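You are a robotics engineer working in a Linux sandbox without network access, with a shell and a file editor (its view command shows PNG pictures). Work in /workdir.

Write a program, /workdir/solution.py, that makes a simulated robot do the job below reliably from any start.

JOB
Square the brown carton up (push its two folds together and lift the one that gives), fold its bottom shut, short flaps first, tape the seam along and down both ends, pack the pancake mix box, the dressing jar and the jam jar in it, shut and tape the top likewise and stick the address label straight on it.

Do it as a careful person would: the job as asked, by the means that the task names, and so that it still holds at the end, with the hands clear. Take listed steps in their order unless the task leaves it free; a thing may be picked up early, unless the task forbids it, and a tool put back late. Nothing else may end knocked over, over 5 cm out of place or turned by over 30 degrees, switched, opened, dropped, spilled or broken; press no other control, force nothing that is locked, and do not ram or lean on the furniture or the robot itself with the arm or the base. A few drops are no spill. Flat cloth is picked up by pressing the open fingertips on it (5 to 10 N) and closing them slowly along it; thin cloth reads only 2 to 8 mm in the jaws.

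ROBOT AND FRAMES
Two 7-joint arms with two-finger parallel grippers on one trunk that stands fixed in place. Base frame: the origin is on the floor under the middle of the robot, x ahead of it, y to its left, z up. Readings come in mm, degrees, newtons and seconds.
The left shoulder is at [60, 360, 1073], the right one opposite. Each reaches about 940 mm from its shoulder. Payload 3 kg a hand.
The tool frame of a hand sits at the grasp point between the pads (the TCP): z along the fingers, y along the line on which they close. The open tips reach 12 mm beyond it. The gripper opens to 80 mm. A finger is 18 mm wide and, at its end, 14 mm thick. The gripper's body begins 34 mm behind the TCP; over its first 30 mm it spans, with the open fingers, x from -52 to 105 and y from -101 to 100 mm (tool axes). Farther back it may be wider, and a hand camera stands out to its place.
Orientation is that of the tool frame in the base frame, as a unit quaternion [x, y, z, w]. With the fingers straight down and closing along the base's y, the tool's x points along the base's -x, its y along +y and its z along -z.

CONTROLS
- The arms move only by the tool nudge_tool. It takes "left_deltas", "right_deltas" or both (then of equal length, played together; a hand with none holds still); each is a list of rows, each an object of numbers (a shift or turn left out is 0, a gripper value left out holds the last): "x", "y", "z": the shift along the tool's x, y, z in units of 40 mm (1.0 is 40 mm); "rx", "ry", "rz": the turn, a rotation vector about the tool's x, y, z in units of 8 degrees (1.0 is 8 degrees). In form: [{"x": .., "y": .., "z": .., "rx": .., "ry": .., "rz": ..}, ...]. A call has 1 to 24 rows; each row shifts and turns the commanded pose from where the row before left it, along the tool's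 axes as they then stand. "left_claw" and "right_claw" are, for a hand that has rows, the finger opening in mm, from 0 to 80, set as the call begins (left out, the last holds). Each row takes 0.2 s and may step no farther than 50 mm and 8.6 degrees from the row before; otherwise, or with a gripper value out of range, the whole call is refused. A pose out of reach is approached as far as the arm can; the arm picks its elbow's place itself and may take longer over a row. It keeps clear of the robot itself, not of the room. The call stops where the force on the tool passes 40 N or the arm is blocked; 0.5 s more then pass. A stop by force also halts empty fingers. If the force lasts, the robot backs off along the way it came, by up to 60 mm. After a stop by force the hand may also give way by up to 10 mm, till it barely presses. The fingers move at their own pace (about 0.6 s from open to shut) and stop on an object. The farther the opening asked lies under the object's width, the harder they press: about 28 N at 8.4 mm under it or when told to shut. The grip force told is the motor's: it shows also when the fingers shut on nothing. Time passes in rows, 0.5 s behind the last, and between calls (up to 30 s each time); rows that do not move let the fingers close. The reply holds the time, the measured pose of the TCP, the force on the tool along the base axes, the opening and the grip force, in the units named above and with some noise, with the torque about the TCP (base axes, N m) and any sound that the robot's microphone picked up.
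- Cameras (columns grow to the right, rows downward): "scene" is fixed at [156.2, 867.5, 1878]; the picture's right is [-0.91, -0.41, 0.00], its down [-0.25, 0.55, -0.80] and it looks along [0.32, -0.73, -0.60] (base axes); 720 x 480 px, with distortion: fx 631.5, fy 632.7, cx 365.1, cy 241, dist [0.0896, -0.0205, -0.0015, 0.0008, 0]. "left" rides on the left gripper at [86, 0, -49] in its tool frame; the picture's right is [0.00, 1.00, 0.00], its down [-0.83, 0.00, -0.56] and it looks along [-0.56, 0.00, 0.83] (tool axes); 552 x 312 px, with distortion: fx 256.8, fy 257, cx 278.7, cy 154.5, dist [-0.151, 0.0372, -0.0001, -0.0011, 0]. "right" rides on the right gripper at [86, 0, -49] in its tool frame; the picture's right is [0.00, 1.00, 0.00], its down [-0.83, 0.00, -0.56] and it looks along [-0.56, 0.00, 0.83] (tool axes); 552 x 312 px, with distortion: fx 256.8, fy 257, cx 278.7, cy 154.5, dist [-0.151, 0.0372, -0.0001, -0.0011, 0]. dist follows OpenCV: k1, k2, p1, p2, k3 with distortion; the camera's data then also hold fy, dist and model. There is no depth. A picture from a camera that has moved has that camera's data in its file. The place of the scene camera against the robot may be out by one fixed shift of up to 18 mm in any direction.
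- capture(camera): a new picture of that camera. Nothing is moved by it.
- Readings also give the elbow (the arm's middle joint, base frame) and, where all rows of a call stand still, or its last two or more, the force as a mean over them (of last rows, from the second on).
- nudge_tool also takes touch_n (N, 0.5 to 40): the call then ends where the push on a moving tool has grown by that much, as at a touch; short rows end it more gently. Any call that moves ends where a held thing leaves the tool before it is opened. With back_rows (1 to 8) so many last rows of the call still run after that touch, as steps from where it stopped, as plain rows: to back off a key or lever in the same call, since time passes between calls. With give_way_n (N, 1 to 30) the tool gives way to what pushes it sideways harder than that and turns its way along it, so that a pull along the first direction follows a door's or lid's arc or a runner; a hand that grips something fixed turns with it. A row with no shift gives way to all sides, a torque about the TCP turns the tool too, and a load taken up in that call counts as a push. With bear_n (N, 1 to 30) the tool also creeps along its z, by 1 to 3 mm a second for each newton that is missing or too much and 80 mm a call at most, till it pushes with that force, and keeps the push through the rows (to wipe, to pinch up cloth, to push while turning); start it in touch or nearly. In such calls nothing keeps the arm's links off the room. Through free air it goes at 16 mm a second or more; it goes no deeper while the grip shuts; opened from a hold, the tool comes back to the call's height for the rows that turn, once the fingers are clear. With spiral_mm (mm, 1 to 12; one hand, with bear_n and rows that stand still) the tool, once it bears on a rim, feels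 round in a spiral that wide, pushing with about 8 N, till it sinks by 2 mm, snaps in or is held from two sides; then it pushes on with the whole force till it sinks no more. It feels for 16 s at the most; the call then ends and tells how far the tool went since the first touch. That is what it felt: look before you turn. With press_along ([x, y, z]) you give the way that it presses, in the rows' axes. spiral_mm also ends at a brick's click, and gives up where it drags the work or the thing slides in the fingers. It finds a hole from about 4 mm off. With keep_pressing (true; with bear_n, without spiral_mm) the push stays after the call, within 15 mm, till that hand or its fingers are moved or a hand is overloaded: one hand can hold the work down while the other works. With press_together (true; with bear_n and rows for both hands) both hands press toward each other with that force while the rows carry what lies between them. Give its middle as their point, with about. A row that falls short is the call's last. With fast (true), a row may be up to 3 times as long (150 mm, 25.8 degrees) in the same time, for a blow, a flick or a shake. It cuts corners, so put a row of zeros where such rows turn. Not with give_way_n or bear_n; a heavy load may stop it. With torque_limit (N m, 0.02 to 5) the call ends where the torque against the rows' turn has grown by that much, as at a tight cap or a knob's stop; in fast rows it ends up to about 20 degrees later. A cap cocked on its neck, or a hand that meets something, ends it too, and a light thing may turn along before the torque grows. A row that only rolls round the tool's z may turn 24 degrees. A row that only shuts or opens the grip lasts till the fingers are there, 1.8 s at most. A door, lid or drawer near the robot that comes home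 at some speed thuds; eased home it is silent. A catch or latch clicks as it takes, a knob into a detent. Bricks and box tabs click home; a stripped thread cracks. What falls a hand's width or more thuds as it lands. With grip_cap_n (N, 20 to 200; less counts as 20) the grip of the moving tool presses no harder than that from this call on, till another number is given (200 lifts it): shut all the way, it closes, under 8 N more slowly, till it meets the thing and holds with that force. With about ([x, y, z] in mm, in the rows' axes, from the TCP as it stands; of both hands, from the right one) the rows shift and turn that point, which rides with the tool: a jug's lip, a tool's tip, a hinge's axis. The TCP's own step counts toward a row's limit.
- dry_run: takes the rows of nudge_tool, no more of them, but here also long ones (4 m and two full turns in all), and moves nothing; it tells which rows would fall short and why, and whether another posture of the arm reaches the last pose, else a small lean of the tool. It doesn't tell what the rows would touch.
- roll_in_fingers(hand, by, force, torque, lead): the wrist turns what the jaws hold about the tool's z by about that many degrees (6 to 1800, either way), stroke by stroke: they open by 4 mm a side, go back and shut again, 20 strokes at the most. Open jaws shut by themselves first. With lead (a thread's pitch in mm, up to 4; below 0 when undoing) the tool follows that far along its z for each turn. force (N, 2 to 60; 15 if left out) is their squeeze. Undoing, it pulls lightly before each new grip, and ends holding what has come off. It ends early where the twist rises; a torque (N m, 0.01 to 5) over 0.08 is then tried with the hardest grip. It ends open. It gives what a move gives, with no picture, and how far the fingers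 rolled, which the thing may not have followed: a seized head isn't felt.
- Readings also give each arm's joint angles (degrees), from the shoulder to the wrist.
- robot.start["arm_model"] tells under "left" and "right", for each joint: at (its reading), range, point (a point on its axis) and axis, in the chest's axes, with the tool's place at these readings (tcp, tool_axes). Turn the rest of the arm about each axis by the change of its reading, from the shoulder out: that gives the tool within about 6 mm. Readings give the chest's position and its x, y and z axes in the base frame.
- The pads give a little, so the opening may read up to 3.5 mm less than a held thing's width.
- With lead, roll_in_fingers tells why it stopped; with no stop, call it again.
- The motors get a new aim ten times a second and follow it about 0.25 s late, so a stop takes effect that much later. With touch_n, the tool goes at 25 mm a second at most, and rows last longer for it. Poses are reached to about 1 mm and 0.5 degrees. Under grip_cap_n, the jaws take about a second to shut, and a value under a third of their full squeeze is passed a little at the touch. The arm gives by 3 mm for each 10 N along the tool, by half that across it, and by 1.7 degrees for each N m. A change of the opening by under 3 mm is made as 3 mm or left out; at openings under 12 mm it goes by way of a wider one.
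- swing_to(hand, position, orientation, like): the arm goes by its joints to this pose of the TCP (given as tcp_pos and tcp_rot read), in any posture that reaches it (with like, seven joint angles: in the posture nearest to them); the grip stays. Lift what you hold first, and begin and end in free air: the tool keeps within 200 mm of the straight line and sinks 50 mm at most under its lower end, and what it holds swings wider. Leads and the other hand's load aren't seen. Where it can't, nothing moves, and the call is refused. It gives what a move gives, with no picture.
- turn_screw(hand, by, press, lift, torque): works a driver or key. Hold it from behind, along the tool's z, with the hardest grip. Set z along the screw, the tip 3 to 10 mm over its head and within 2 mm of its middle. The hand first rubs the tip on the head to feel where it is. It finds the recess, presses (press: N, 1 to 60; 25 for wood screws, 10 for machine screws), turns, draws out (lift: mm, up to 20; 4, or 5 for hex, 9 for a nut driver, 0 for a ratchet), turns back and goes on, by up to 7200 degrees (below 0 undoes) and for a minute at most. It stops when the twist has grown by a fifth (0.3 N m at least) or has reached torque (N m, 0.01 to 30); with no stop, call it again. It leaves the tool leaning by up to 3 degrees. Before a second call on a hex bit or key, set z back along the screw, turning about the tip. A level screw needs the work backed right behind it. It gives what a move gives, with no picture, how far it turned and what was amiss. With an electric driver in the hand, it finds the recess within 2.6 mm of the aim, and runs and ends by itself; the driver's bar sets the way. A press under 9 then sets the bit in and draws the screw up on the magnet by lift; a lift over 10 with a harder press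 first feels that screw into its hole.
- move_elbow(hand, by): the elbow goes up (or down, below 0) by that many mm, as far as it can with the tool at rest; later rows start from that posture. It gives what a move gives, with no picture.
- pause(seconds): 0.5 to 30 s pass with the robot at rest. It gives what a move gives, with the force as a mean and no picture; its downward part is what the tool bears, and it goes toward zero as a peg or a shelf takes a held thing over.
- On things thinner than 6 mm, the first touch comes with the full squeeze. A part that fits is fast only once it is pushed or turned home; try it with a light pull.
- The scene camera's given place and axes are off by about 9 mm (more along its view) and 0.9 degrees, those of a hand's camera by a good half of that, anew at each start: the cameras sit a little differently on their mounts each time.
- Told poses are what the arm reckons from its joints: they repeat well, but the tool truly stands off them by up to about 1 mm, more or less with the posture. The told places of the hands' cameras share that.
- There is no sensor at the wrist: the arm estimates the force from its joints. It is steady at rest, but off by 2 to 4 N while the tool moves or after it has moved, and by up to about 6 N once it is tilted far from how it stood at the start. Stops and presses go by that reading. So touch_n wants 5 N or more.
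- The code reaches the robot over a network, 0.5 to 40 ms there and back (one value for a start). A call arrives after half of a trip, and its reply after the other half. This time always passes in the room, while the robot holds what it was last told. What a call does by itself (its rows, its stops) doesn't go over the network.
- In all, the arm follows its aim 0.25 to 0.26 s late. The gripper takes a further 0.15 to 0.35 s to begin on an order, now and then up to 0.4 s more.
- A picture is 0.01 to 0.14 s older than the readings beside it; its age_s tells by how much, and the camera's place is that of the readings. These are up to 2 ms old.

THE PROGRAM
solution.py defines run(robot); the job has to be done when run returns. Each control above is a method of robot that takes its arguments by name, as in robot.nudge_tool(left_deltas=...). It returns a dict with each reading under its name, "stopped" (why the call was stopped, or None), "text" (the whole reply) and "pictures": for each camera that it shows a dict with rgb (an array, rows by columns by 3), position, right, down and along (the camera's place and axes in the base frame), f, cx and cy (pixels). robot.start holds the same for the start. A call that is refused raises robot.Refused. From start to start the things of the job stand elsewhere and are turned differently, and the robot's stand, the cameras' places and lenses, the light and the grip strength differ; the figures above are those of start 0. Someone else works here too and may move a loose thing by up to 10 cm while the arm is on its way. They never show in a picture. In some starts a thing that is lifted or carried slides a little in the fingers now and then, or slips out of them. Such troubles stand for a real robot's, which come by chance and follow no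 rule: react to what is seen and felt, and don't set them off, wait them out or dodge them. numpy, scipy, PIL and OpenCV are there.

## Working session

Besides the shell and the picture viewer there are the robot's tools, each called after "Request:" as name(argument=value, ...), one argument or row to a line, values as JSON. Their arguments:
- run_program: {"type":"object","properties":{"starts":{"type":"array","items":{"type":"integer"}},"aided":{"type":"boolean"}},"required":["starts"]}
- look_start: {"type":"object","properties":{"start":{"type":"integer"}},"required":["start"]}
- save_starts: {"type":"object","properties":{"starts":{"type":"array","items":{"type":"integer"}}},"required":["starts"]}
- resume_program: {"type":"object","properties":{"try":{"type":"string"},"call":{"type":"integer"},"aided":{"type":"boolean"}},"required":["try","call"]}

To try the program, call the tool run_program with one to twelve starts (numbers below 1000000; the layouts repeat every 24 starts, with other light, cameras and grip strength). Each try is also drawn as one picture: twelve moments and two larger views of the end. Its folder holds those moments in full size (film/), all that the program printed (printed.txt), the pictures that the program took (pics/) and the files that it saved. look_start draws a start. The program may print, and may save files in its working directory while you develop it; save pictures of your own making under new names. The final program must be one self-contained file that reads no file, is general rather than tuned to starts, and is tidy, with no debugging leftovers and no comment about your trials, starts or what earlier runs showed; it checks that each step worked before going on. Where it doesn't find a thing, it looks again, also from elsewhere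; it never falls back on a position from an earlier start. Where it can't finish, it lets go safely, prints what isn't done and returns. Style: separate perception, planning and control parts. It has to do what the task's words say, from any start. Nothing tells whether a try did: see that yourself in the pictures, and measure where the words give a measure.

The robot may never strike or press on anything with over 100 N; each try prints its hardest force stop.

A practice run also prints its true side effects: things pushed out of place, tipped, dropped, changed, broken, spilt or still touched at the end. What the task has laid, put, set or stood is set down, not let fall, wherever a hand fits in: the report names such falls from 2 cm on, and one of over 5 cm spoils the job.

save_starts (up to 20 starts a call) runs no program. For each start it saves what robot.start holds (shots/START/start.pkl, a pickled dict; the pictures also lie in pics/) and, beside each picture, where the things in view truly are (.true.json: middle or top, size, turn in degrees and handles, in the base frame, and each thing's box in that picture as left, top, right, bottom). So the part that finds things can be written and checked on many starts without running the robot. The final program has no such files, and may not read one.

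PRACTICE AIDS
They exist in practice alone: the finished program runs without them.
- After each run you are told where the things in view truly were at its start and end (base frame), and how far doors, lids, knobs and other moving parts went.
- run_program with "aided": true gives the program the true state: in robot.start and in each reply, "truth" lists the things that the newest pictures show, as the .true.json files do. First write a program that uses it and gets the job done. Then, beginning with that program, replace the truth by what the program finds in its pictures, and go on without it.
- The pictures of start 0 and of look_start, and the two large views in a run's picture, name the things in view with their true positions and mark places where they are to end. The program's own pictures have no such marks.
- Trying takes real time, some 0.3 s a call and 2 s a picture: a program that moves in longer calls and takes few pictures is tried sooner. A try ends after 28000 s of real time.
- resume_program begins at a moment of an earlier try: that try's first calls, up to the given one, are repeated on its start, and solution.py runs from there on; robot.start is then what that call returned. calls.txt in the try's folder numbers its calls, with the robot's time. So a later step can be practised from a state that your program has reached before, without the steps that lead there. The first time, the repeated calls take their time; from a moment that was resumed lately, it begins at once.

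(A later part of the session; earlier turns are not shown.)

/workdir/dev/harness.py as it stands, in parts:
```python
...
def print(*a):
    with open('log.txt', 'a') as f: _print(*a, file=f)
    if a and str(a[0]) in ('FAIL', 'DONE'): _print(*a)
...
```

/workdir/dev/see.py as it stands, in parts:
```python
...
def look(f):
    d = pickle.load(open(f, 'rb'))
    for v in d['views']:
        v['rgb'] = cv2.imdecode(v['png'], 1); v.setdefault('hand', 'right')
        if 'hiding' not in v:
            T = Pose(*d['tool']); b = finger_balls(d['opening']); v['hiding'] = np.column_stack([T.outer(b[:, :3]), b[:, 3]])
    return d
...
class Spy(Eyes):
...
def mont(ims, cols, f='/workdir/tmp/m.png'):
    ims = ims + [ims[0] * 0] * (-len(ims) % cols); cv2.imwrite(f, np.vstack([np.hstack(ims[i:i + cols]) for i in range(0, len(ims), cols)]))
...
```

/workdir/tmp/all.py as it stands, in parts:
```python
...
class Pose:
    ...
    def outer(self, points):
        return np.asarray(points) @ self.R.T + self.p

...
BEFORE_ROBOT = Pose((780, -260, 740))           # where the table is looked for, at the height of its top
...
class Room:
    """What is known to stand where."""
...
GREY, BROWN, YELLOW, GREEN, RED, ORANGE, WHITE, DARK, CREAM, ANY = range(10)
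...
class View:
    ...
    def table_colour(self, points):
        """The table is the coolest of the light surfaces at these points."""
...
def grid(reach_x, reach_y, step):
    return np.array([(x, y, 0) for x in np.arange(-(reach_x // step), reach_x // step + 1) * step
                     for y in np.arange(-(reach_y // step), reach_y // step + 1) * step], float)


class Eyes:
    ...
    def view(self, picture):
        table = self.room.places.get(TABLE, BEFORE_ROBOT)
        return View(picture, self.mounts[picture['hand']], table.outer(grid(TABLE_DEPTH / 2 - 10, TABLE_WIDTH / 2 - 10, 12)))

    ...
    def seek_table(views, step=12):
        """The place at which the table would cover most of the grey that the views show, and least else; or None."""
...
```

```bash
cd /workdir && for s in 0 5 18; do echo "=== $s"; tail -12 runs/078_start$s/log.txt | cut -c1-330 | sed 's/  */ /g'; done; cat runs/078_start12/log.txt | cut -c1-200
```

```text
=== 0
 58 t987 cart 266/300 [ 647.9 -217.8] 0.9 [-71 -1 -67 0] 92.5 err[ 0.1 -0. -0.2] true -68 0 -67 0 skew 87.6 
 59 t1022 cart 245/302 [ 647.8 -218.3] 1.0 [ -9 -1 -10 -2] 92.5 err[ 0.2 -0.8 -0.2] true -10 0 -9 0 skew 87.6 
== 9 close 1022 call 400
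 60 t1033 r tape 82/86 [ 893.8 -611.5] 90 err(1.8 -0.5 0.1) 
 TROUBLE the tape gun is not to be seen [('close', 2159), ('stage_gun', 2239), ('slide_gun', 2227), ('approach', 1860), ('find', 1841)]
 SHORT ['right hand out of reach, approached as far as the arm can: row 3 (row 3: the arm is stretched; short by 10.0 mm and 0.0 degrees)'] [33.2, -35.6, -10.4, 147.7, -6.9, 67.0, 27.4] [-27.9, 65.9, 20.3, 28.0, -15.6, 85.3, -47.0]
 TROUBLE the tape gun is not to be seen [('close', 2159), ('stage_gun', 2237), ('find', 1841)]
 SHORT ['right hand out of reach, approached as far as the arm can: row 3 (row 3: the arm is stretched; short by 9.0 mm and 0.0 degrees)'] [33.2, -35.6, -10.4, 147.7, -6.9, 67.0, 27.4] [-27.3, 65.3, 19.1, 26.2, -14.5, 87.2, -47.3]
 TROUBLE the tape gun is not to be seen [('close', 2159), ('stage_gun', 2237), ('find', 1841)]
 SHORT ['right hand out of reach, approached as far as the arm can: row 3 (row 3: the arm is stretched; short by 10.0 mm and 0.0 degrees)'] [33.2, -35.6, -10.4, 147.7, -6.9, 67.0, 27.4] [-26.7, 63.6, 16.5, 26.4, -12.0, 88.1, -47.7]
FAIL the tape gun is not to be seen
 t1049 L [ 398.1 229. 1100.5] F[-1. 0.2 0.6] w50.5 R [ 804.2 -652.6 1026. ] F[-0.2 -0.3 1.2] w80.0
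=== 5
== 3 close 217 call 96
 11 t238 r tape 86/86 [ 951.5 -592. ] 88 err(0.5 -1.0 -0.9) 
 12 t245 r tape 86/86 [ 951.4 -591.9] 88 err(0.4 -0.9 -0.9) 
 TROUBLE the right hand cannot reach there [('close', 2159), ('stage_gun', 2239), ('slide_gun', 2227), ('approach', 1862), ('<lambda>', 2227), ('gun_dragging', 1594), ('best', 1373)]
 13 t270 r tape 85/86 [ 951.9 -592.2] 88 err(0.9 -1.2 -0.8) 
 14 t278 r tape 85/86 [ 951.5 -591.5] 88 err(0.5 -0.5 -0.8) 
 TROUBLE the right hand cannot reach there [('close', 2159), ('stage_gun', 2239), ('slide_gun', 2227), ('approach', 1862), ('<lambda>', 2227), ('gun_dragging', 1594), ('best', 1373)]
 15 t304 r tape 86/86 [ 951.7 -591.8] 88 err(0.7 -0.8 -0.9) 
 16 t311 r tape 86/86 [ 951.5 -591.9] 88 err(0.5 -0.9 -0.9) 
 TROUBLE the right hand cannot reach there [('close', 2159), ('stage_gun', 2239), ('slide_gun', 2227), ('approach', 1862), ('<lambda>', 2227), ('gun_dragging', 1594), ('best', 1373)]
FAIL the right hand cannot reach there
 t330 L [ 401.9 230.7 1099.8] F[ 0.2 -1.2 -0.3] w30.2 R [ 431.9 -520.3 1102.1] F[-0.2 -0.6 0.4] w79.8
=== 18
== 2 stand_up 198 call 95
 11 t235 MISS cart 215/348 [ 648. -215.] -0.0 [0 0 0 0] 92.1 err[ 3.3 -1.2 -0.4] true 0 -0 0 -0 skew 86.3 
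 12 t245 cart 459/699 [ 645.3 -211.3] 0.3 [-1 -1 1 -1] 87.4 err[ 0.7 2.5 -0.5] true 0 -0 0 -0 skew 86.3 
== 3 close 245 call 111
 13 t265 r tape 86/86 [ 948.5 -606.3] 84 err(-1.5 0.7 -0.0) 
 14 t272 r tape 86/86 [ 948.2 -606.4] 84 err(-1.8 0.6 -0.0) 
 15 t287 r tape 76/86 [ 948.8 -606.7] 84 err(-1.2 0.3 -0.1) 
 TROUBLE the tape gun is not to be seen [('close', 2159), ('stage_gun', 2237), ('find', 1841)]
 TROUBLE the tape gun is not to be seen [('close', 2159), ('stage_gun', 2237), ('find', 1841)]
 TROUBLE the tape gun is not to be seen [('close', 2159), ('stage_gun', 2237), ('find', 1841)]
FAIL the tape gun is not to be seen
 t360 L [ 401.2 230.9 1099.5] F[0.7 0.3 0.2] w30.1 R [ 771.6 -414.9 851.2] F[ 1.6 0.2 -0.8] w80.1
== 0 survey 0 call 0
    1 t9 survey 3 False  leaf 3/11 cart 47/237
    2 t9 survey 3 False  leaf 6/55 cart 3/208
    3 t9 survey 3 False  leaf 4/57 cart 7/237
    4 t9 survey 3 False  leaf 4/57 cart 7/237
    5 t9 survey 3 False  leaf 4/57 cart 7/237
    6 t9 survey 3 False  leaf 4/57 cart 7/237
  TROUBLE not all things are to be seen [('survey', 1884)]
    7 t19 survey 0 False 
    8 t19 survey 0 False 
    9 t19 survey 0 False 
   10 t19 survey 0 False 
   11 t19 survey 0 False 
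   12 t19 survey 0 False 
  TROUBLE not all things are to be seen [('survey', 1884)]
   13 t24 survey 0 False 
   14 t24 survey 0 False 
   15 t24 survey 0 False 
   16 t24 survey 0 False 
   17 t24 survey 0 False 
   18 t24 survey 0 False 
  TROUBLE not all things are to be seen [('survey', 1884)]
FAIL not all things are to be seen
 t28 L [ 399.5  230.4 1100. ] F[-1.3 -0.1  1.2] w80.0 R [ 555.2 -140.5 1086.3] F[ 2.2 -1.7 -1.2] w80.0
```

```bash
cd /workdir && ls -la runs/ | tail -14; ls runs/078_start2* ; tail -5 runs/078_start2/log.txt; ps aux --sort=-%cpu | head -5 | cut -c1-200
```

```text
drwxr-xr-x   4 agent agent 4096 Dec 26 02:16 076_start22
drwxr-xr-x   4 agent agent 4096 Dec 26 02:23 077_start22
drwxr-xr-x   4 agent agent 4096 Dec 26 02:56 078_start0
drwxr-xr-x   4 agent agent 4096 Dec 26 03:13 078_start1
drwxr-xr-x   4 agent agent 4096 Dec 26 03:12 078_start10
drwxr-xr-x   4 agent agent 4096 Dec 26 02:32 078_start12
drwxr-xr-x   4 agent agent 4096 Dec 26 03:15 078_start15
drwxr-xr-x   4 agent agent 4096 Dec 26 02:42 078_start18
drwxr-xr-x   4 agent agent 4096 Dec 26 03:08 078_start2
drwxr-xr-x   4 agent agent 4096 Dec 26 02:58 078_start20
drwxr-xr-x   4 agent agent 4096 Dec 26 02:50 078_start3
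drwxr-xr-x   4 agent agent 4096 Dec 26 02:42 078_start5
drwxr-xr-x   4 agent agent 4096 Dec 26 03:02 078_start7
drwxr-xr-x   4 agent agent 4096 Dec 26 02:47 078_start9
runs/078_start2:
log.txt
look001.pkl
look002.pkl
look003.pkl
look004.pkl
look005.pkl
look006.pkl
look007.pkl
look008.pkl
look009.pkl
look010.pkl
look011.pkl
look012.pkl
look013.pkl
look014.pkl
look015.pkl
look016.pkl
look017.pkl
look018.pkl
look019.pkl
look020.pkl
look021.pkl
look022.pkl
look023.pkl
look024.pkl
look025.pkl
look026.pkl
look027.pkl
look028.pkl
look029.pkl
look030.pkl
look031.pkl
look032.pkl
look033.pkl
look034.pkl
look035.pkl
look036.pkl
look037.pkl
look038.pkl
look039.pkl
look040.pkl
look041.pkl
look042.pkl
look043.pkl
look044.pkl
look045.pkl
look046.pkl
look047.pkl
look048.pkl
look049.pkl
look050.pkl
look051.pkl
look052.pkl
look053.pkl
look054.pkl
look055.pkl
look056.pkl
look057.pkl
look058.pkl
look059.pkl
look060.pkl
look061.pkl
look062.pkl
look063.pkl
look064.pkl
look065.pkl
look066.pkl
look067.pkl
look068.pkl
look069.pkl
look070.pkl
look071.pkl
look072.pkl
look073.pkl
look074.pkl
look075.pkl
look076.pkl
look077.pkl
look078.pkl
look079.pkl
look080.pkl
look081.pkl
look082.pkl
pics
printed.txt
solution.py

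runs/078_start20:
calls.txt
film
film.png
log.txt
look001.pkl
look002.pkl
look003.pkl
look004.pkl
look005.pkl
look006.pkl
look007.pkl
look008.pkl
look009.pkl
look010.pkl
look011.pkl
look012.pkl
look013.pkl
look014.pkl
look015.pkl
look016.pkl
look017.pkl
look018.pkl
look019.pkl
look020.pkl
look021.pkl
look022.pkl
look023.pkl
look024.pkl
look025.pkl
look026.pkl
look027.pkl
look028.pkl
look029.pkl
look030.pkl
look031.pkl
look032.pkl
look033.pkl
look034.pkl
look035.pkl
look036.pkl
look037.pkl
look038.pkl
look039.pkl
look040.pkl
look041.pkl
look042.pkl
look043.pkl
look044.pkl
look045.pkl
look046.pkl
look047.pkl
look048.pkl
look049.pkl
look050.pkl
look051.pkl
look052.pkl
look053.pkl
look054.pkl
look055.pkl
look056.pkl
look057.pkl
look058.pkl
look059.pkl
look060.pkl
look061.pkl
look062.pkl
look063.pkl
pics
printed.txt
solution.py
   80 t1472 r   labe 42/42 [ 713.2 -601.4] 8 err(0.2 0.6 -0.5)  
   81 t1478 r   labe 42/42 [ 712.5 -601.5] 8 err(-0.5 0.5 -0.6)  
   82 t1500 over [-0.6  0.5  0.5] [-1.2  0.  -0.1] 0.2 rips 19 snaps 3 (array([-3. , -7.7, 57.7]), 55)
  TROUBLE the robot refused: the controller broke the call off; the robot may have moved [('label', 2359), ('press_label', 2349), ('reach', 1723), ('travel', 1748), ('asked', 2392), ('ask', 1613)]
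  TROUBLE the carton is not to be seen [('label', 2355), ('inspect', 1853)]
USER       PID %CPU %MEM    VSZ   RSS TTY      STAT START   TIME COMMAND
root         1  0.3  0.3  67452 14392 ?        S<Ll Dec25   2:39 /process_api --firecracker-init --addr 0.0.0.0:2024 --max-ws-buffer-size 32768 --block-local-connections --log-vsock-port 5002 --contro
root     11032  0.2  0.0      0     0 ?        I    03:59   0:00 [kdamond.0]
root     10867  0.0  0.0      0     0 ?        I    02:32   0:01 [kworker/1:0-virtio_vsock]
```

```bash
cd /workdir && cat tmp/vw.py; python3 tmp/vw.py 3 0.9 runs/078_start12/look001.pkl:0 runs/078_start12/look001.pkl:1 runs/078_start12/look001.pkl:2
```

```text
"""vw.py cols scale file[:i] ... -> tmp/m.png"""
import pickle,glob,cv2,sys,numpy as np
cols,scale=int(sys.argv[1]),float(sys.argv[2]); ims=[]
for a in sys.argv[3:]:
    f,*i=a.split(':')
    vs=pickle.load(open(f,'rb'))['views']
    ims+=[cv2.resize(cv2.imdecode(v['png'],1)[:,:,::-1],None,fx=scale,fy=scale,interpolation=cv2.INTER_AREA) for v in ([vs[int(i[0])]] if i else vs)]
ims+=[ims[0]*0]*(-len(ims)%cols)
cv2.imwrite('/workdir/tmp/m.png',np.vstack([np.hstack(ims[i:i+cols]) for i in range(0,len(ims),cols)]))
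```

View /workdir/tmp/m.png

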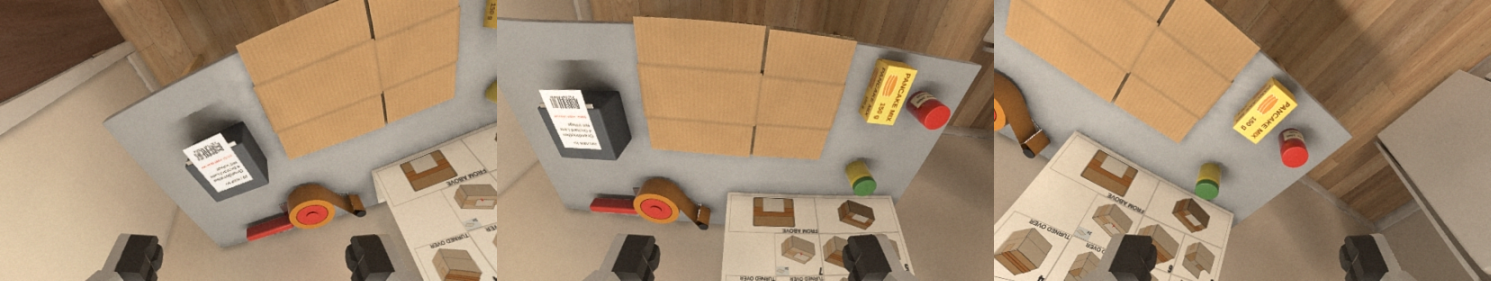

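```bash
cd /workdir && cat > tmp/t1.py <<'E'
exec(open('/workdir/dev/see.py').read())
d=look('runs/078_start12/look001.pkl'); e=Spy(Room()); V=[e.view(p) for p in d['views']]
T=e.seek_table(V); print(T.p,T.yaw)
ims=[]
for v,p in zip(V,d['views']):
    print(v.table_colour.__func__(type('A',(),dict(rgb=cv2.GaussianBlur(p['rgb'].astype(np.float32),(0,0),.7),clear=v.clear,pixel=v.pixel,project=v.project))(), BEFORE_ROBOT.outer(grid(240,457,12))))
    ims+=[np.clip(v.rgb[:,:,::-1]*135,0,255).astype(np.uint8), cv2.cvtColor((v.shares[GREY]*255).astype(np.uint8),cv2.COLOR_GRAY2BGR)]
mont(ims[::2]+ims[1::2],3)
E
python3 tmp/t1.py; grep -E "TROUBLE|FAIL|DONE|stopped|THUD|GLANCE|SHORT|NOTE|heard" runs/078_start2/log.txt | cut -c1-170; cat runs/078_start2/printed.txt | tail -5
```

```text
[1707.6  146.7  740. ] -29.999999999999996
[170.9 163.1 151.5]
[164.4 156.  145.4]
[170.9 162.4 150.9]
  NOTE sunk 5.347098280256637
  NOTE rips [3, 11, 2]
    heard t563 ['heard: snap']
  NOTE cut 24
    stopped stopped in row 3 (right hand): the held thing left the tool; the commanded pose is now the
  TROUBLE stopped in row 3 (right hand): the held thing left the tool; the commanded pose is now the measured one [('take', 1903)]
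  NOTE sunk 5.823929309759428
  NOTE rips [4, 11, 2]
  NOTE cut 24
    heard t1363 ['heard: snap']
  TROUBLE the robot refused: the controller broke the call off; the robot may have moved [('label', 2359), ('press_label', 2349), ('reach', 1723), ('travel', 1748), ('ask
  TROUBLE the carton is not to be seen [('label', 2355), ('inspect', 1853)]
```

View /workdir/tmp/m.png

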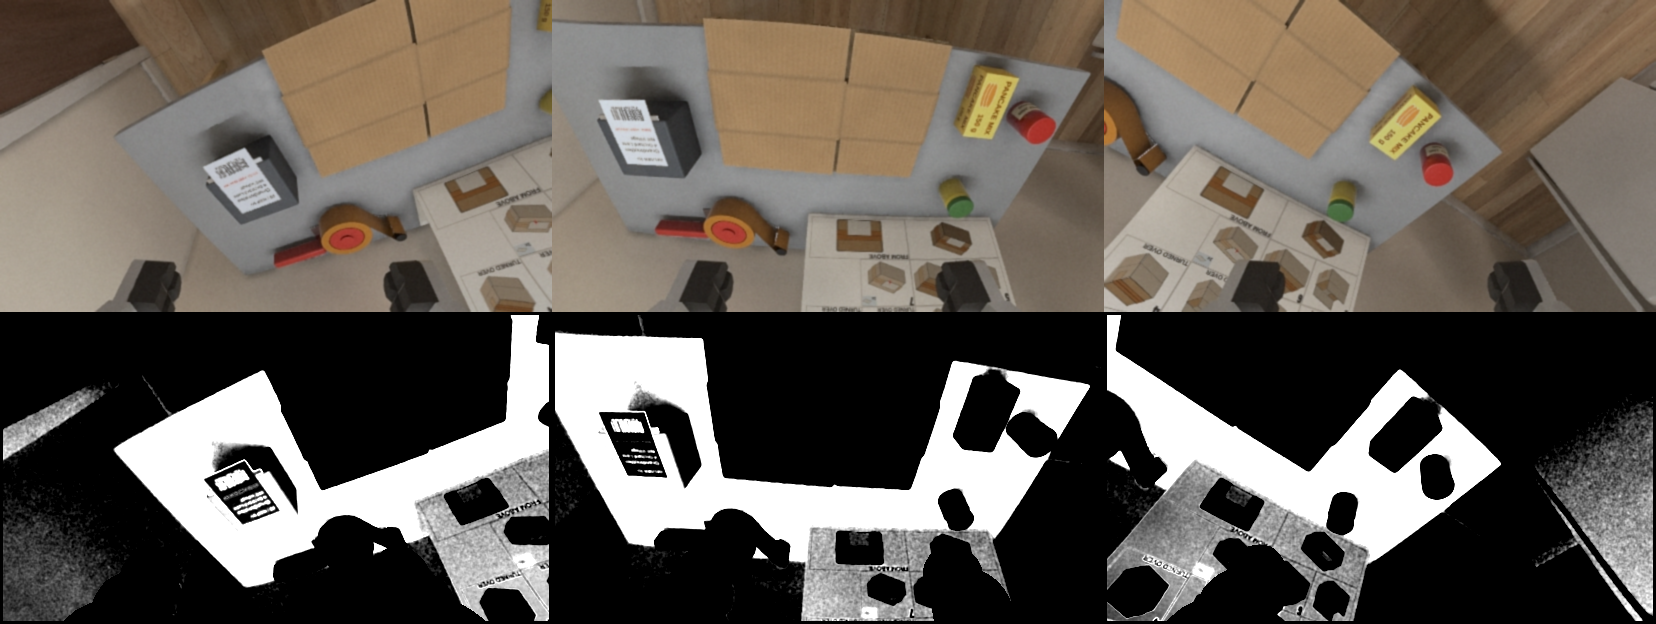

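```bash
cd /workdir && show(){ echo "=== $1 /$2/"; grep -E -B$3 -A$4 "$2" runs/078_start$1/log.txt | grep -v "^    stopped" | sed 's/  */ /g; s/the commanded pose is now the measured one//; s/(the readings are from after the stop)//' | cut -c1-230; }; show 0 "TROUBLE.*(beside|left the tool)" 2 2; show 20 "TROUBLE.*(left the tool)" 2 2; show 2 "TROUBLE.*(left the tool)" 1 2; show 10 "TROUBLE" 2 3; show 7 "TROUBLE.*not in the f" 2 2; show 1 "TROUBLE.*nothing under" 2 2; show 15 "TROUBLE.*(stopped|go back)" 3 2
```

```text
=== 0 /TROUBLE.*(beside|left the tool)/
 4 t66 r panc 30/36 [626.3 -73.1] 30 err(-0.7 -0.1 -0.3) 
 5 t70 r panc 36/36 [626.9 -73. ] 30 err(-0.1 -0.0 -0.4) 
 TROUBLE the fingers met something beside the pancake mix box [('take', 1899)]
 6 t85 r panc 36/36 [639.4 24.7] 31 err(0.4 -0.3 -0.2) BY 98 
 7 t87 r panc 33/36 [639.2 24.7] 31 err(0.2 -0.3 0.0) 
--
 52 t927 r jam 17/17 [775.3 23.8] 3 err(0.3 0.8 0.0) 
 TROUBLE stopped in row 3 (right hand): the held thing left the tool;  [('take', 1903)]
 53 t946 r jam 17/17 [779.5 23. ] 3 err(1.5 -1.0 0.0) 
 54 t948 r jam 17/17 [778. 23.9] 3 err(-0.0 -0.1 0.0) 
=== 20 /TROUBLE.*(left the tool)/
 50 t950 r jam 17/17 [613.8 -10. ] 0 err(-1.2 -1.0 0.0) 
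 TROUBLE stopped in row 3 (right hand): the held thing left the tool;  [('take', 1903)]
 51 t973 r jam 16/16 [615.3 -7. ] 0 err(0.3 2.0 0.0) 
 52 t975 r jam 16/16 [614.6 -7.3] 0 err(-0.4 1.7 0.0) 
=== 2 /TROUBLE.*(left the tool)/
 TROUBLE stopped in row 3 (right hand): the held thing left the tool;  [('take', 1903)]
 47 t914 r dres 17/17 [677.2 97.3] 0 err(-0.8 0.3 0.0) 
 48 t916 r dres 17/17 [677.2 97.5] 0 err(-0.8 0.5 0.0) 
=== 10 /TROUBLE/
 17 t290 r tape 57/86 [ 858.6 -452.4] 118 err(-0.4 -0.4 -0.8) 
 TROUBLE stopped in row 7 (right hand): the force on the tool passed its limit at 40 N ;  [('close', 2159), ('stage_gun', 2239), ('slide_gun', 2230), ('press_along', 2084)]
 18 t311 r tape 62/86 [ 849.4 -453.3] 119 err(1.4 -1.3 -0.8) BY 9 
 19 t316 r tape 59/86 [ 848.7 -452.7] 119 err(0.7 -0.7 -0.8) 
 20 t324 r tape 60/86 [ 847.7 -452.9] 119 err(-0.3 -0.9 -0.8) 
--
 44 t816 r dres 19/19 [805.7 -63.3] 0 err(1.7 -1.3 0.0) 
 TROUBLE stopped in row 9 (right hand): the held thing left the tool;  []
 45 t840 r dres 16/16 [646.4 -4.9] 0 err(1.4 0.1 0.0) 
 46 t842 r dres 16/16 [646.1 -4.9] 0 err(1.1 0.1 0.0) 
--
 75 t1213 r tape 85/86 [ 851.8 -463.4] 118 err(2.8 -0.4 -0.1) 
 TROUBLE stopped in row 16 (right hand): the force on the tool passed its limit at 40 N ;  [('close', 2159), ('stage_gun', 2239), ('slide_gun', 2230), ('press_along', 2084)]
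 76 t1234 r tape 39/86 [ 808.8 -461.1] 120 err(0.8 -0.1 -0.0) BY 43 
 77 t1240 cart 229/288 [ 651.2 -214.9] -0.8 [ -8 -2 -12 -1] 92.8 err[ 1.6 -1. -0.2] true -8 -1 -12 0 skew 87.8 
 78 t1279 cart 218/258 [ 650.8 -213.4] -0.6 [ -9 57 -12 0] 92.8 err[ 1.3 0.2 -0.2] true -9 56 -12 0 skew 87.8 
=== 7 /TROUBLE.*not in the f/
 4 t64 r dres 17/17 [618.3 -97.8] 0 err(1.3 1.2 0.0) 
 5 t68 r dres 19/19 [619. -97.8] 0 err(2.0 1.2 0.0) 
 TROUBLE the dressing jar is not in the fingers [('take', 1900)]
 6 t86 r dres 16/16 [681.3 -53. ] 0 err(1.3 1.0 0.0) BY 77 
 7 t87 r dres 17/17 [681.5 -52.9] 0 err(1.5 1.1 0.0) 
=== 1 /TROUBLE.*nothing under/
 45 t925 r panc 36/36 [621. 66.9] -134 err(1.0 1.9 -0.5) 
 46 t928 r panc 36/36 [620.7 66.7] -134 err(0.7 1.7 -0.4) 
 TROUBLE there is nothing under the pancake mix box [('set_down', 1916)]
 47 t977 r panc 36/36 [622.2 67.3] -134 err(0.2 1.3 -0.4) 
 48 t979 r panc 36/36 [622.1 67.2] -134 err(0.1 1.2 -0.4) 
=== 15 /TROUBLE.*(stopped|go back)/
 39 t730 r tape 86/86 [ 927.5 -552.8] 88 err(0.5 -2.8 -0.5) BY 14 
 40 t737 r tape 86/86 [ 927.6 -552.5] 88 err(0.6 -2.5 -0.5) 
 41 t743 r tape 83/86 [ 928.7 -551.8] 88 err(1.7 -1.8 -0.1) 
 TROUBLE the tape gun does not go back to its place [('return_gun', 2256)]
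 42 t767 r tape 85/86 [ 925.9 -553.8] 85 err(0.9 -2.8 -0.1) BY 12 
== 5 turn_over 767 call 284
--
 74 t1167 r tape 85/86 [ 925.9 -554. ] 85 err(0.9 -3.0 -0.0) 
 75 t1174 r tape 86/86 [ 926.6 -552.7] 85 err(1.6 -1.7 0.0) 
 TROUBLE stopped in row 2 (right hand): the force on the tool passed its limit at 40 N ;  [('close', 2159), ('stage_gun', 2239), ('slide_gun', 2230), ('press_along', 2084)]
 76 t1201 r tape 83/86 [ 851.3 -548.6] 94 err(1.3 -2.6 -0.3) BY 75 
 77 t1206 r tape 63/86 [ 850.8 -548.3] 94 err(0.8 -2.3 -0.2) 
```

```bash
cd /workdir && for s in 0 1 2 3 7 9 10 15 20; do echo "== $s"; grep -E "NOTE (sunk|rips)| (far|top|near) \[" runs/078_start$s/log.txt | sed 's/  */ /g; s/array//; s/snaps.*(\((\[\)/\1/' | awk '/sunk/{printf "sunk %.1f\n",$3; next} {print}' | cut -c1-120 | grep -v "NOTE rips"; done; tail -22 runs/078_start1/log.txt | cut -c1-170
```

```text
== 0
sunk 1.6
 24 t503 far [-0.3 -1.3 21.8] [ 2.7 -0.9 1.2] 22.0 rips 4 ([-41.3, 17.3, 1.4]), 90)
 25 t530 top [-5.5 -0.6 20.6] [-2.1 0.5 2.1] 22.0 rips 15 ([-41.5, 17.3, 1.1]), 90)
 26 t550 near [-1.1 -0.7 19.5] [-8.2 0.2 -0.6] 22.0 rips 18 ([-41.5, 17. , 1.2]), 90)
== 1
sunk 7.5
 21 t463 far [ 1.5 0.6 18.9] [-0.2 1.2 -5.6] 21.8 rips 4 ([-39.1, 17.6, 4.6]), 90)
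 22 t492 top [-0.9 2. 19.4] [-1.9 0.8 -2.5] 21.8 rips 10 ([-38.1, 17.2, 4.6]), 90)
 23 t511 near [ 3.8 0.7 18.2] [-7.8 0.2 -4.8] 21.8 rips 13 ([-37.4, 16.5, 5.1]), 90)
sunk 2.4
 29 t634 far [-0.2 2. 16.4] [ 4.3 0.5 -3.3] 22.4 rips 4 ([-41.3, 18.1, -0.4]), 90)
 30 t662 top [-0.2 2.6 21.5] [-0.4 -0.2 -1. ] 22.8 rips 15 ([-40.9, 20. , 0.6]), 90)
 31 t681 near [ 6.5 -0.2 20.3] [-8.1 1.7 -4. ] 21.8 rips 17 ([-39.8, 17.2, -0. ]), 90)
sunk 3.5
 76 t1464 far [-4.8 -3.4 22.2] [ 3.9 0.5 -0.9] 22.1 rips 5 ([-40.9, 18.3, 1. ]), 90)
 77 t1492 top [-3.2 5.3 25.3] [-2.3 0.3 2.3] 22.1 rips 16 ([-41.1, 17. , 0.7]), 90)
 78 t1512 near [ 0. 3.9 24.7] [-6.1 0.4 -3.2] 21.8 rips 20 ([-40.6, 16.9, 1.1]), 90)
== 2
sunk 5.3
 23 t502 far [ 3.3 -0.4 18.3] [ 1.5 0.1 -3. ] 22.0 rips 3 ([-41.4, 17.4, 3. ]), 91)
 24 t529 top [-3.6 1.4 20.7] [ 0. 0.4 -0.3] 22.0 rips 14 ([-41.1, 17.4, 2.8]), 90)
 25 t548 near [ 0.4 1.4 20. ] [-6.1 2.5 -3.9] 22.0 rips 16 ([-41.8, 17.8, 3.1]), 90)
sunk 5.8
 69 t1302 far [-2.5 -3.1 21. ] [ 5.6 0.6 -4.4] 22.0 rips 4 ([-44.2, 17.3, 2.1]), 90)
 70 t1329 top [-2.7 3.6 24.7] [2.3 0. 0.6] 22.4 rips 15 ([-44.8, 19.1, 3.1]), 90)
 71 t1348 near [ 0.7 2.1 23.8] [-11.7 1.4 -2.6] 24.2 rips 17 ([-41.9, 23. , 2.1]), 90)
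== 3
sunk 11.4
 30 t605 far [ 2.1 -2.4 21.2] [ 0.1 -1. -5.6] 21.8 rips 4 ([-44.4, 17.7, 9.8]), 90)
 31 t632 top [-4.1 1.6 24.7] [-1.1 -2. -5.9] 21.8 rips 4 ([-44.3, 17.7, 10. ]), 91)
 32 t651 near [-1.7 0.3 23.5] [-6.1 -2.1 -4.7] 21.8 rips 7 ([-44.8, 17.4, 9.4]), 90)
== 7
sunk 5.5
 25 t516 far [ 1.6 -2.4 24.4] [ 1.6 -0.9 -1.4] 21.9 rips 4 ([-41.4, 17.3, 0.9]), 90)
 26 t543 top [-2.5 0.8 25.1] [-4.1 -0.6 3.8] 21.9 rips 15 ([-41.8, 18.3, 0.9]), 90)
 27 t563 near [ 3.2 -1.2 25.2] [-8.8 0.5 -2.9] 21.9 rips 17 ([-42.3, 17.6, 0.9]), 90)
== 9
sunk 7.5
 22 t506 far [ 1. -1. 18.9] [ 4.3 0. -1.7] 21.9 rips 3 ([-44.3, 17.5, 3.5]), 90)
 23 t534 top [-4.6 0.8 20.7] [ 1.2 -1. -2.3] 21.9 rips 14 ([-44.3, 17.2, 3. ]), 90)
 24 t554 near [-1.1 -0.2 19.5] [-4.1 -0.7 -4.3] 21.9 rips 16 ([-43.4, 17.1, 3.6]), 90)
== 10
sunk 3.3
 30 t562 far [ 1.9 -0.3 23.5] [ 2.7 -1.9 -0.3] 21.9 rips 3 ([-42.1, 17.9, 2.5]), 91)
 31 t590 top [-2.7 3.1 22.4] [-0.4 -1.2 1.8] 21.9 rips 14 ([-42.7, 17.4, 3.1]), 90)
 32 t609 near [ 4.2 1.6 20.2] [-6.2 -1.2 -0.7] 21.9 rips 16 ([-42.1, 17.4, 2.1]), 90)
sunk 2.2
 84 t1447 far [-3.1 -2.5 22.8] [ 4.5 -2.3 0.5] 21.9 rips 5 ([-44.6, 17.5, 1.5]), 90)
 85 t1474 top [-2. 1.3 21.4] [-1. -1.7 5.6] 22.1 rips 16 ([-43.9, 18.1, 1.4]), 90)
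 86 t1494 near [ 4.3 -0.1 20.3] [-11.6 -3.6 1. ] 21.9 rips 18 ([-42.8, 17.8, 1.3]), 90)
== 15
sunk 5.3
 22 t495 far [ 1.6 -0.2 17.3] [ 4. -3.1 -1.5] 21.9 rips 4 ([-42.8, 16.9, 3.4]), 90)
 23 t522 top [-3.1 -0.8 15.3] [ 0.7 -4.3 2.4] 21.9 rips 15 ([-42.7, 16.9, 3.3]), 90)
 24 t542 near [ 1.4 -1.6 14.7] [-7.7 -1.7 -3. ] 21.9 rips 17 ([-41.1, 17.5, 2.6]), 90)
sunk 0.7
 91 t1526 far [-1.1 -1.5 19.7] [ 6.1 -2.2 -2.1] 22.2 rips 5 ([-43.9, 18.3, -0.3]), 91)
 92 t1553 top [-3.3 1.1 20.2] [ 1.7 -2.6 0.7] 22.8 rips 16 ([-43.4, 19.3, -1.2]), 90)
 93 t1573 near [ 0.7 -0.4 18.5] [-9.5 -4.5 -1.8] 21.9 rips 19 ([-42.8, 16.9, -0.6]), 90)
== 20
sunk 0.9
 20 t470 far [ 0.4 -2.1 19.1] [-0.6 0.2 -4.9] 21.8 rips 4 ([-41.5, 17.4, 1.7]), 90)
 21 t498 top [-0.8 -1.2 14.3] [-4.5 1.4 -1.7] 21.8 rips 14 ([-41.3, 17. , 1.7]), 90)
 22 t517 near [ 1.4 -1.2 14.9] [-7. 1.6 -5.4] 21.8 rips 16 ([-41.1, 17.7, 1.9]), 90)
   75 t1429 r   tape 63/76 [ 838.  -469.9] 57 err(2.0 0.1 0.2)  
  NOTE sunk 3.454182284406471
   76 t1464 far [-4.8 -3.4 22.2] [ 3.9  0.5 -0.9] 22.1 rips 5 snaps 1 (array([-40.9,  18.3,   1. ]), 90)
   77 t1492 top [-3.2  5.3 25.3] [-2.3  0.3  2.3] 22.1 rips 16 snaps 1 (array([-41.1,  17. ,   0.7]), 90)
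  NOTE rips [5, 11, 4]
   78 t1512 near [ 0.   3.9 24.7] [-6.1  0.4 -3.2] 21.8 rips 20 snaps 2 (array([-40.6,  16.9,   1.1]), 90)
  NOTE cut 24
    heard t1527 ['heard: snap']
   79 t1551 MISS  cart 88/202 [ 653.7 -205.1] -3.6 [90 90 90 90] 94.6 err[-4.  -2.3 -0.2] true 90 90 90 90 skew 87.9  
   80 t1556   cart 197/398 [ 656.5 -201.2] -3.6 [89 89 57 89] 94.6 err[-1.3  1.5 -0.2] true 90 90 90 90 skew 87.9  
  TROUBLE the tape has not stuck all along the seam and down both ends [('close', 2168), ('tape', 2307)]
   81 t1571 r   tape 70/86 [ 843.7 -472.2] 57 err(1.7 -0.2 -0.3)  
   82 t1577 MISS  cart 109/207 [ 656.5 -201.2] -3.6 [89 89 57 89] 94.6 err[-1.3  1.5 -0.2] true 90 90 90 90 skew 87.9  
   83 t1584   cart 197/399 cart 199/400 [ 656.8 -201.1] -3.5 [84 88 55 90] 94.6 err[-1.   1.7 -0.2] true 90 90 90 90 skew 87.9  
   84 t1652 MISS  cart 62/119 [ 656.8 -201.1] -3.5 [90 90 90 90] 94.6 err[-2.6 -0.2 -0.2] true 90 90 90 - skew 87.9  
   85 t1656   cart 136/259 [ 662.8 -197.8] -5.6 [90 90 90 90] 94.6 err[ 3.4  1.8 -0.2] true 90 90 90 - skew 87.9  
   86 t1662 r   tape 70/86 [ 843.8 -471.6] 57 err(1.8 0.4 -0.3)  
   87 t1665 r   tape 72/86 [ 843.5 -471.6] 57 err(1.5 0.4 -0.3)  
   88 t1674 r   tape 61/75 [ 842.8 -472.4] 56 err(0.8 -0.4 -0.5)  
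  TROUBLE the right hand finds no way there [('close', 2168), ('tape', 2293), ('reach', 1726)]
FAIL the right hand finds no way there
 t1713 L [ 399.9  229.9 1098.3] F[2.6 0.8 1.2] w29.9 R [ 432.1 -515.2 1103.6] F[ 0.8  0.5 -0.2] w50.0
```

```bash
cd /workdir && sed -n 14,42p runs/078_start3/log.txt | cut -c1-250 | sed 's/  */ /g' | grep -v -E "^ (30|31|32) "; python3 tmp/vw.py 3 0.9 runs/078_start3/look029.pkl runs/078_start3/look030.pkl runs/078_start3/look031.pkl; ls runs/078_start3/film runs/078_start3/pics | tail -22 | tr '\n' ' '
```

```text
 10 t217 cart 462/726 [ 639.8 -213.8] -0.5 [-1 -2 -1 2] 87.1 err[-0.7 1.4 -0.5] true 0 -0 -0 0 skew 86.2 BY 8 
== 3 close 217 call 96
 11 t238 r tape 86/86 [ 926.1 -598. ] 95 err(-1.9 -1.0 0.1) 
 12 t246 r tape 86/86 [ 926. -597.8] 95 err(-2.0 -0.8 0.0) 
 13 t264 r tape 57/103 [ 927.2 -598.5] 95 err(-0.8 -1.5 0.2) 
 14 t291 r tape 58/86 [ 831. -440.7] 98 err(-1.0 -0.7 0.3) 
 15 t298 MISS cart 191/343 [ 639.8 -213.8] -0.5 [-1 -2 -1 2] 87.1 err[-0.8 1.6 -0.4] true 0 -0 -0 0 skew 86.2 
 16 t307 cart 440/688 [ 638.9 -213.5] -0.7 [-2 -1 0 0] 86.9 err[-1.6 2. -0.4] true 0 -0 -0 0 skew 86.2 
 17 t351 cart 225/351 [ 638.7 -211.6] -1.1 [-1 56 -1 0] 88.2 err[-1.9 1.8 -0.4] true 0 55 -2 0 skew 87.4 
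 18 t385 cart 243/306 [ 640.2 -212.7] -0.3 [-2 57 -1 56] 87.4 err[-0.8 0.3 -0.4] true -1 55 -1 56 skew 87.4 
 19 t452 cart 95/99 [ 639.4 -204.8] -1.1 [90 90 90 90] 87.4 err[-2.6 -0.4 0.1] true 90 90 90 90 skew 88.0 
 20 t457 r tape 57/86 [ 830.8 -441.2] 98 
 21 t462 r tape 55/86 [ 830.9 -440.8] 98 
 22 t471 r tape 63/74 [ 831.3 -441. ] 98 err(-0.7 -1.0 0.4) 
 SHORT ['right hand out of reach, approached as far as the arm can: row 4 (row 4: the arm is stretched; short by 6.0 mm and 0.0 degrees)'] [100.0, 61.2, -60.9, 91.2, 34.1, 33.0, 40.2] [-10.8, 81.4, 8.6, 27.0, -9.2, 71.8, -105.0]
 TROUBLE the right hand fell short [('close', 2168), ('tape', 2290), ('take_gun', 2247), ('take', 1899)]
 23 t499 r tape 58/86 [ 831.4 -440.7] 98 err(-0.6 -0.7 0.2) 
 24 t506 MISS cart 167/174 [ 639.4 -204.8] -1.1 [90 90 90 90] 87.4 err[12.2 -0.4 -0.4] true 52 88 52 88 skew 88.4 
 25 t510 cart 326/383 [ 626.9 -205. ] -2.9 [53 91 53 89] 88.5 err[-0.4 0.1 -0.5] true 52 88 52 88 skew 88.4 BY 12 
 26 t550 cart 102/104 [ 624.5 -198. ] -2.4 [90 90 90 90] 88.5 err[-3. -0.2 -0.1] true 90 90 90 90 skew 88.9 
 27 t553 r tape 57/86 [ 830.4 -440.8] 98 
 28 t557 r tape 58/86 [ 831. -440.9] 98 
 29 t570 r tape 62/70 [ 830.9 -441.9] 98 err(-1.1 -1.9 0.4) 
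 SHORT ['right hand out of reach, approached as far as the arm can: row 6 (row 6: the arm is stretched; short by 6.0 mm and 0.0 degrees)'] [99.6, 54.0, -56.1, 97.9, 25.2, 26.7, 42.1] [-11.3, 84.5, 10.4, 23.4, -10.6, 72.5, -105.5]
 NOTE sunk 11.422745440017614
 heard t624 ['heard: snap']
 NOTE rips [4, 0, 3]
270_right.json 270_right.png 273_right.json 273_right.png 296_right.json 296_right.png 299_right.json 299_right.png 302_right.json 302_right.png 309_right.json 309_right.png 318_right.json 318_right.png 325_right.json 325_right.png 336_right.json 336_right.png 341_right.json 341_right.png 363_scene.json 363_scene.png 
```

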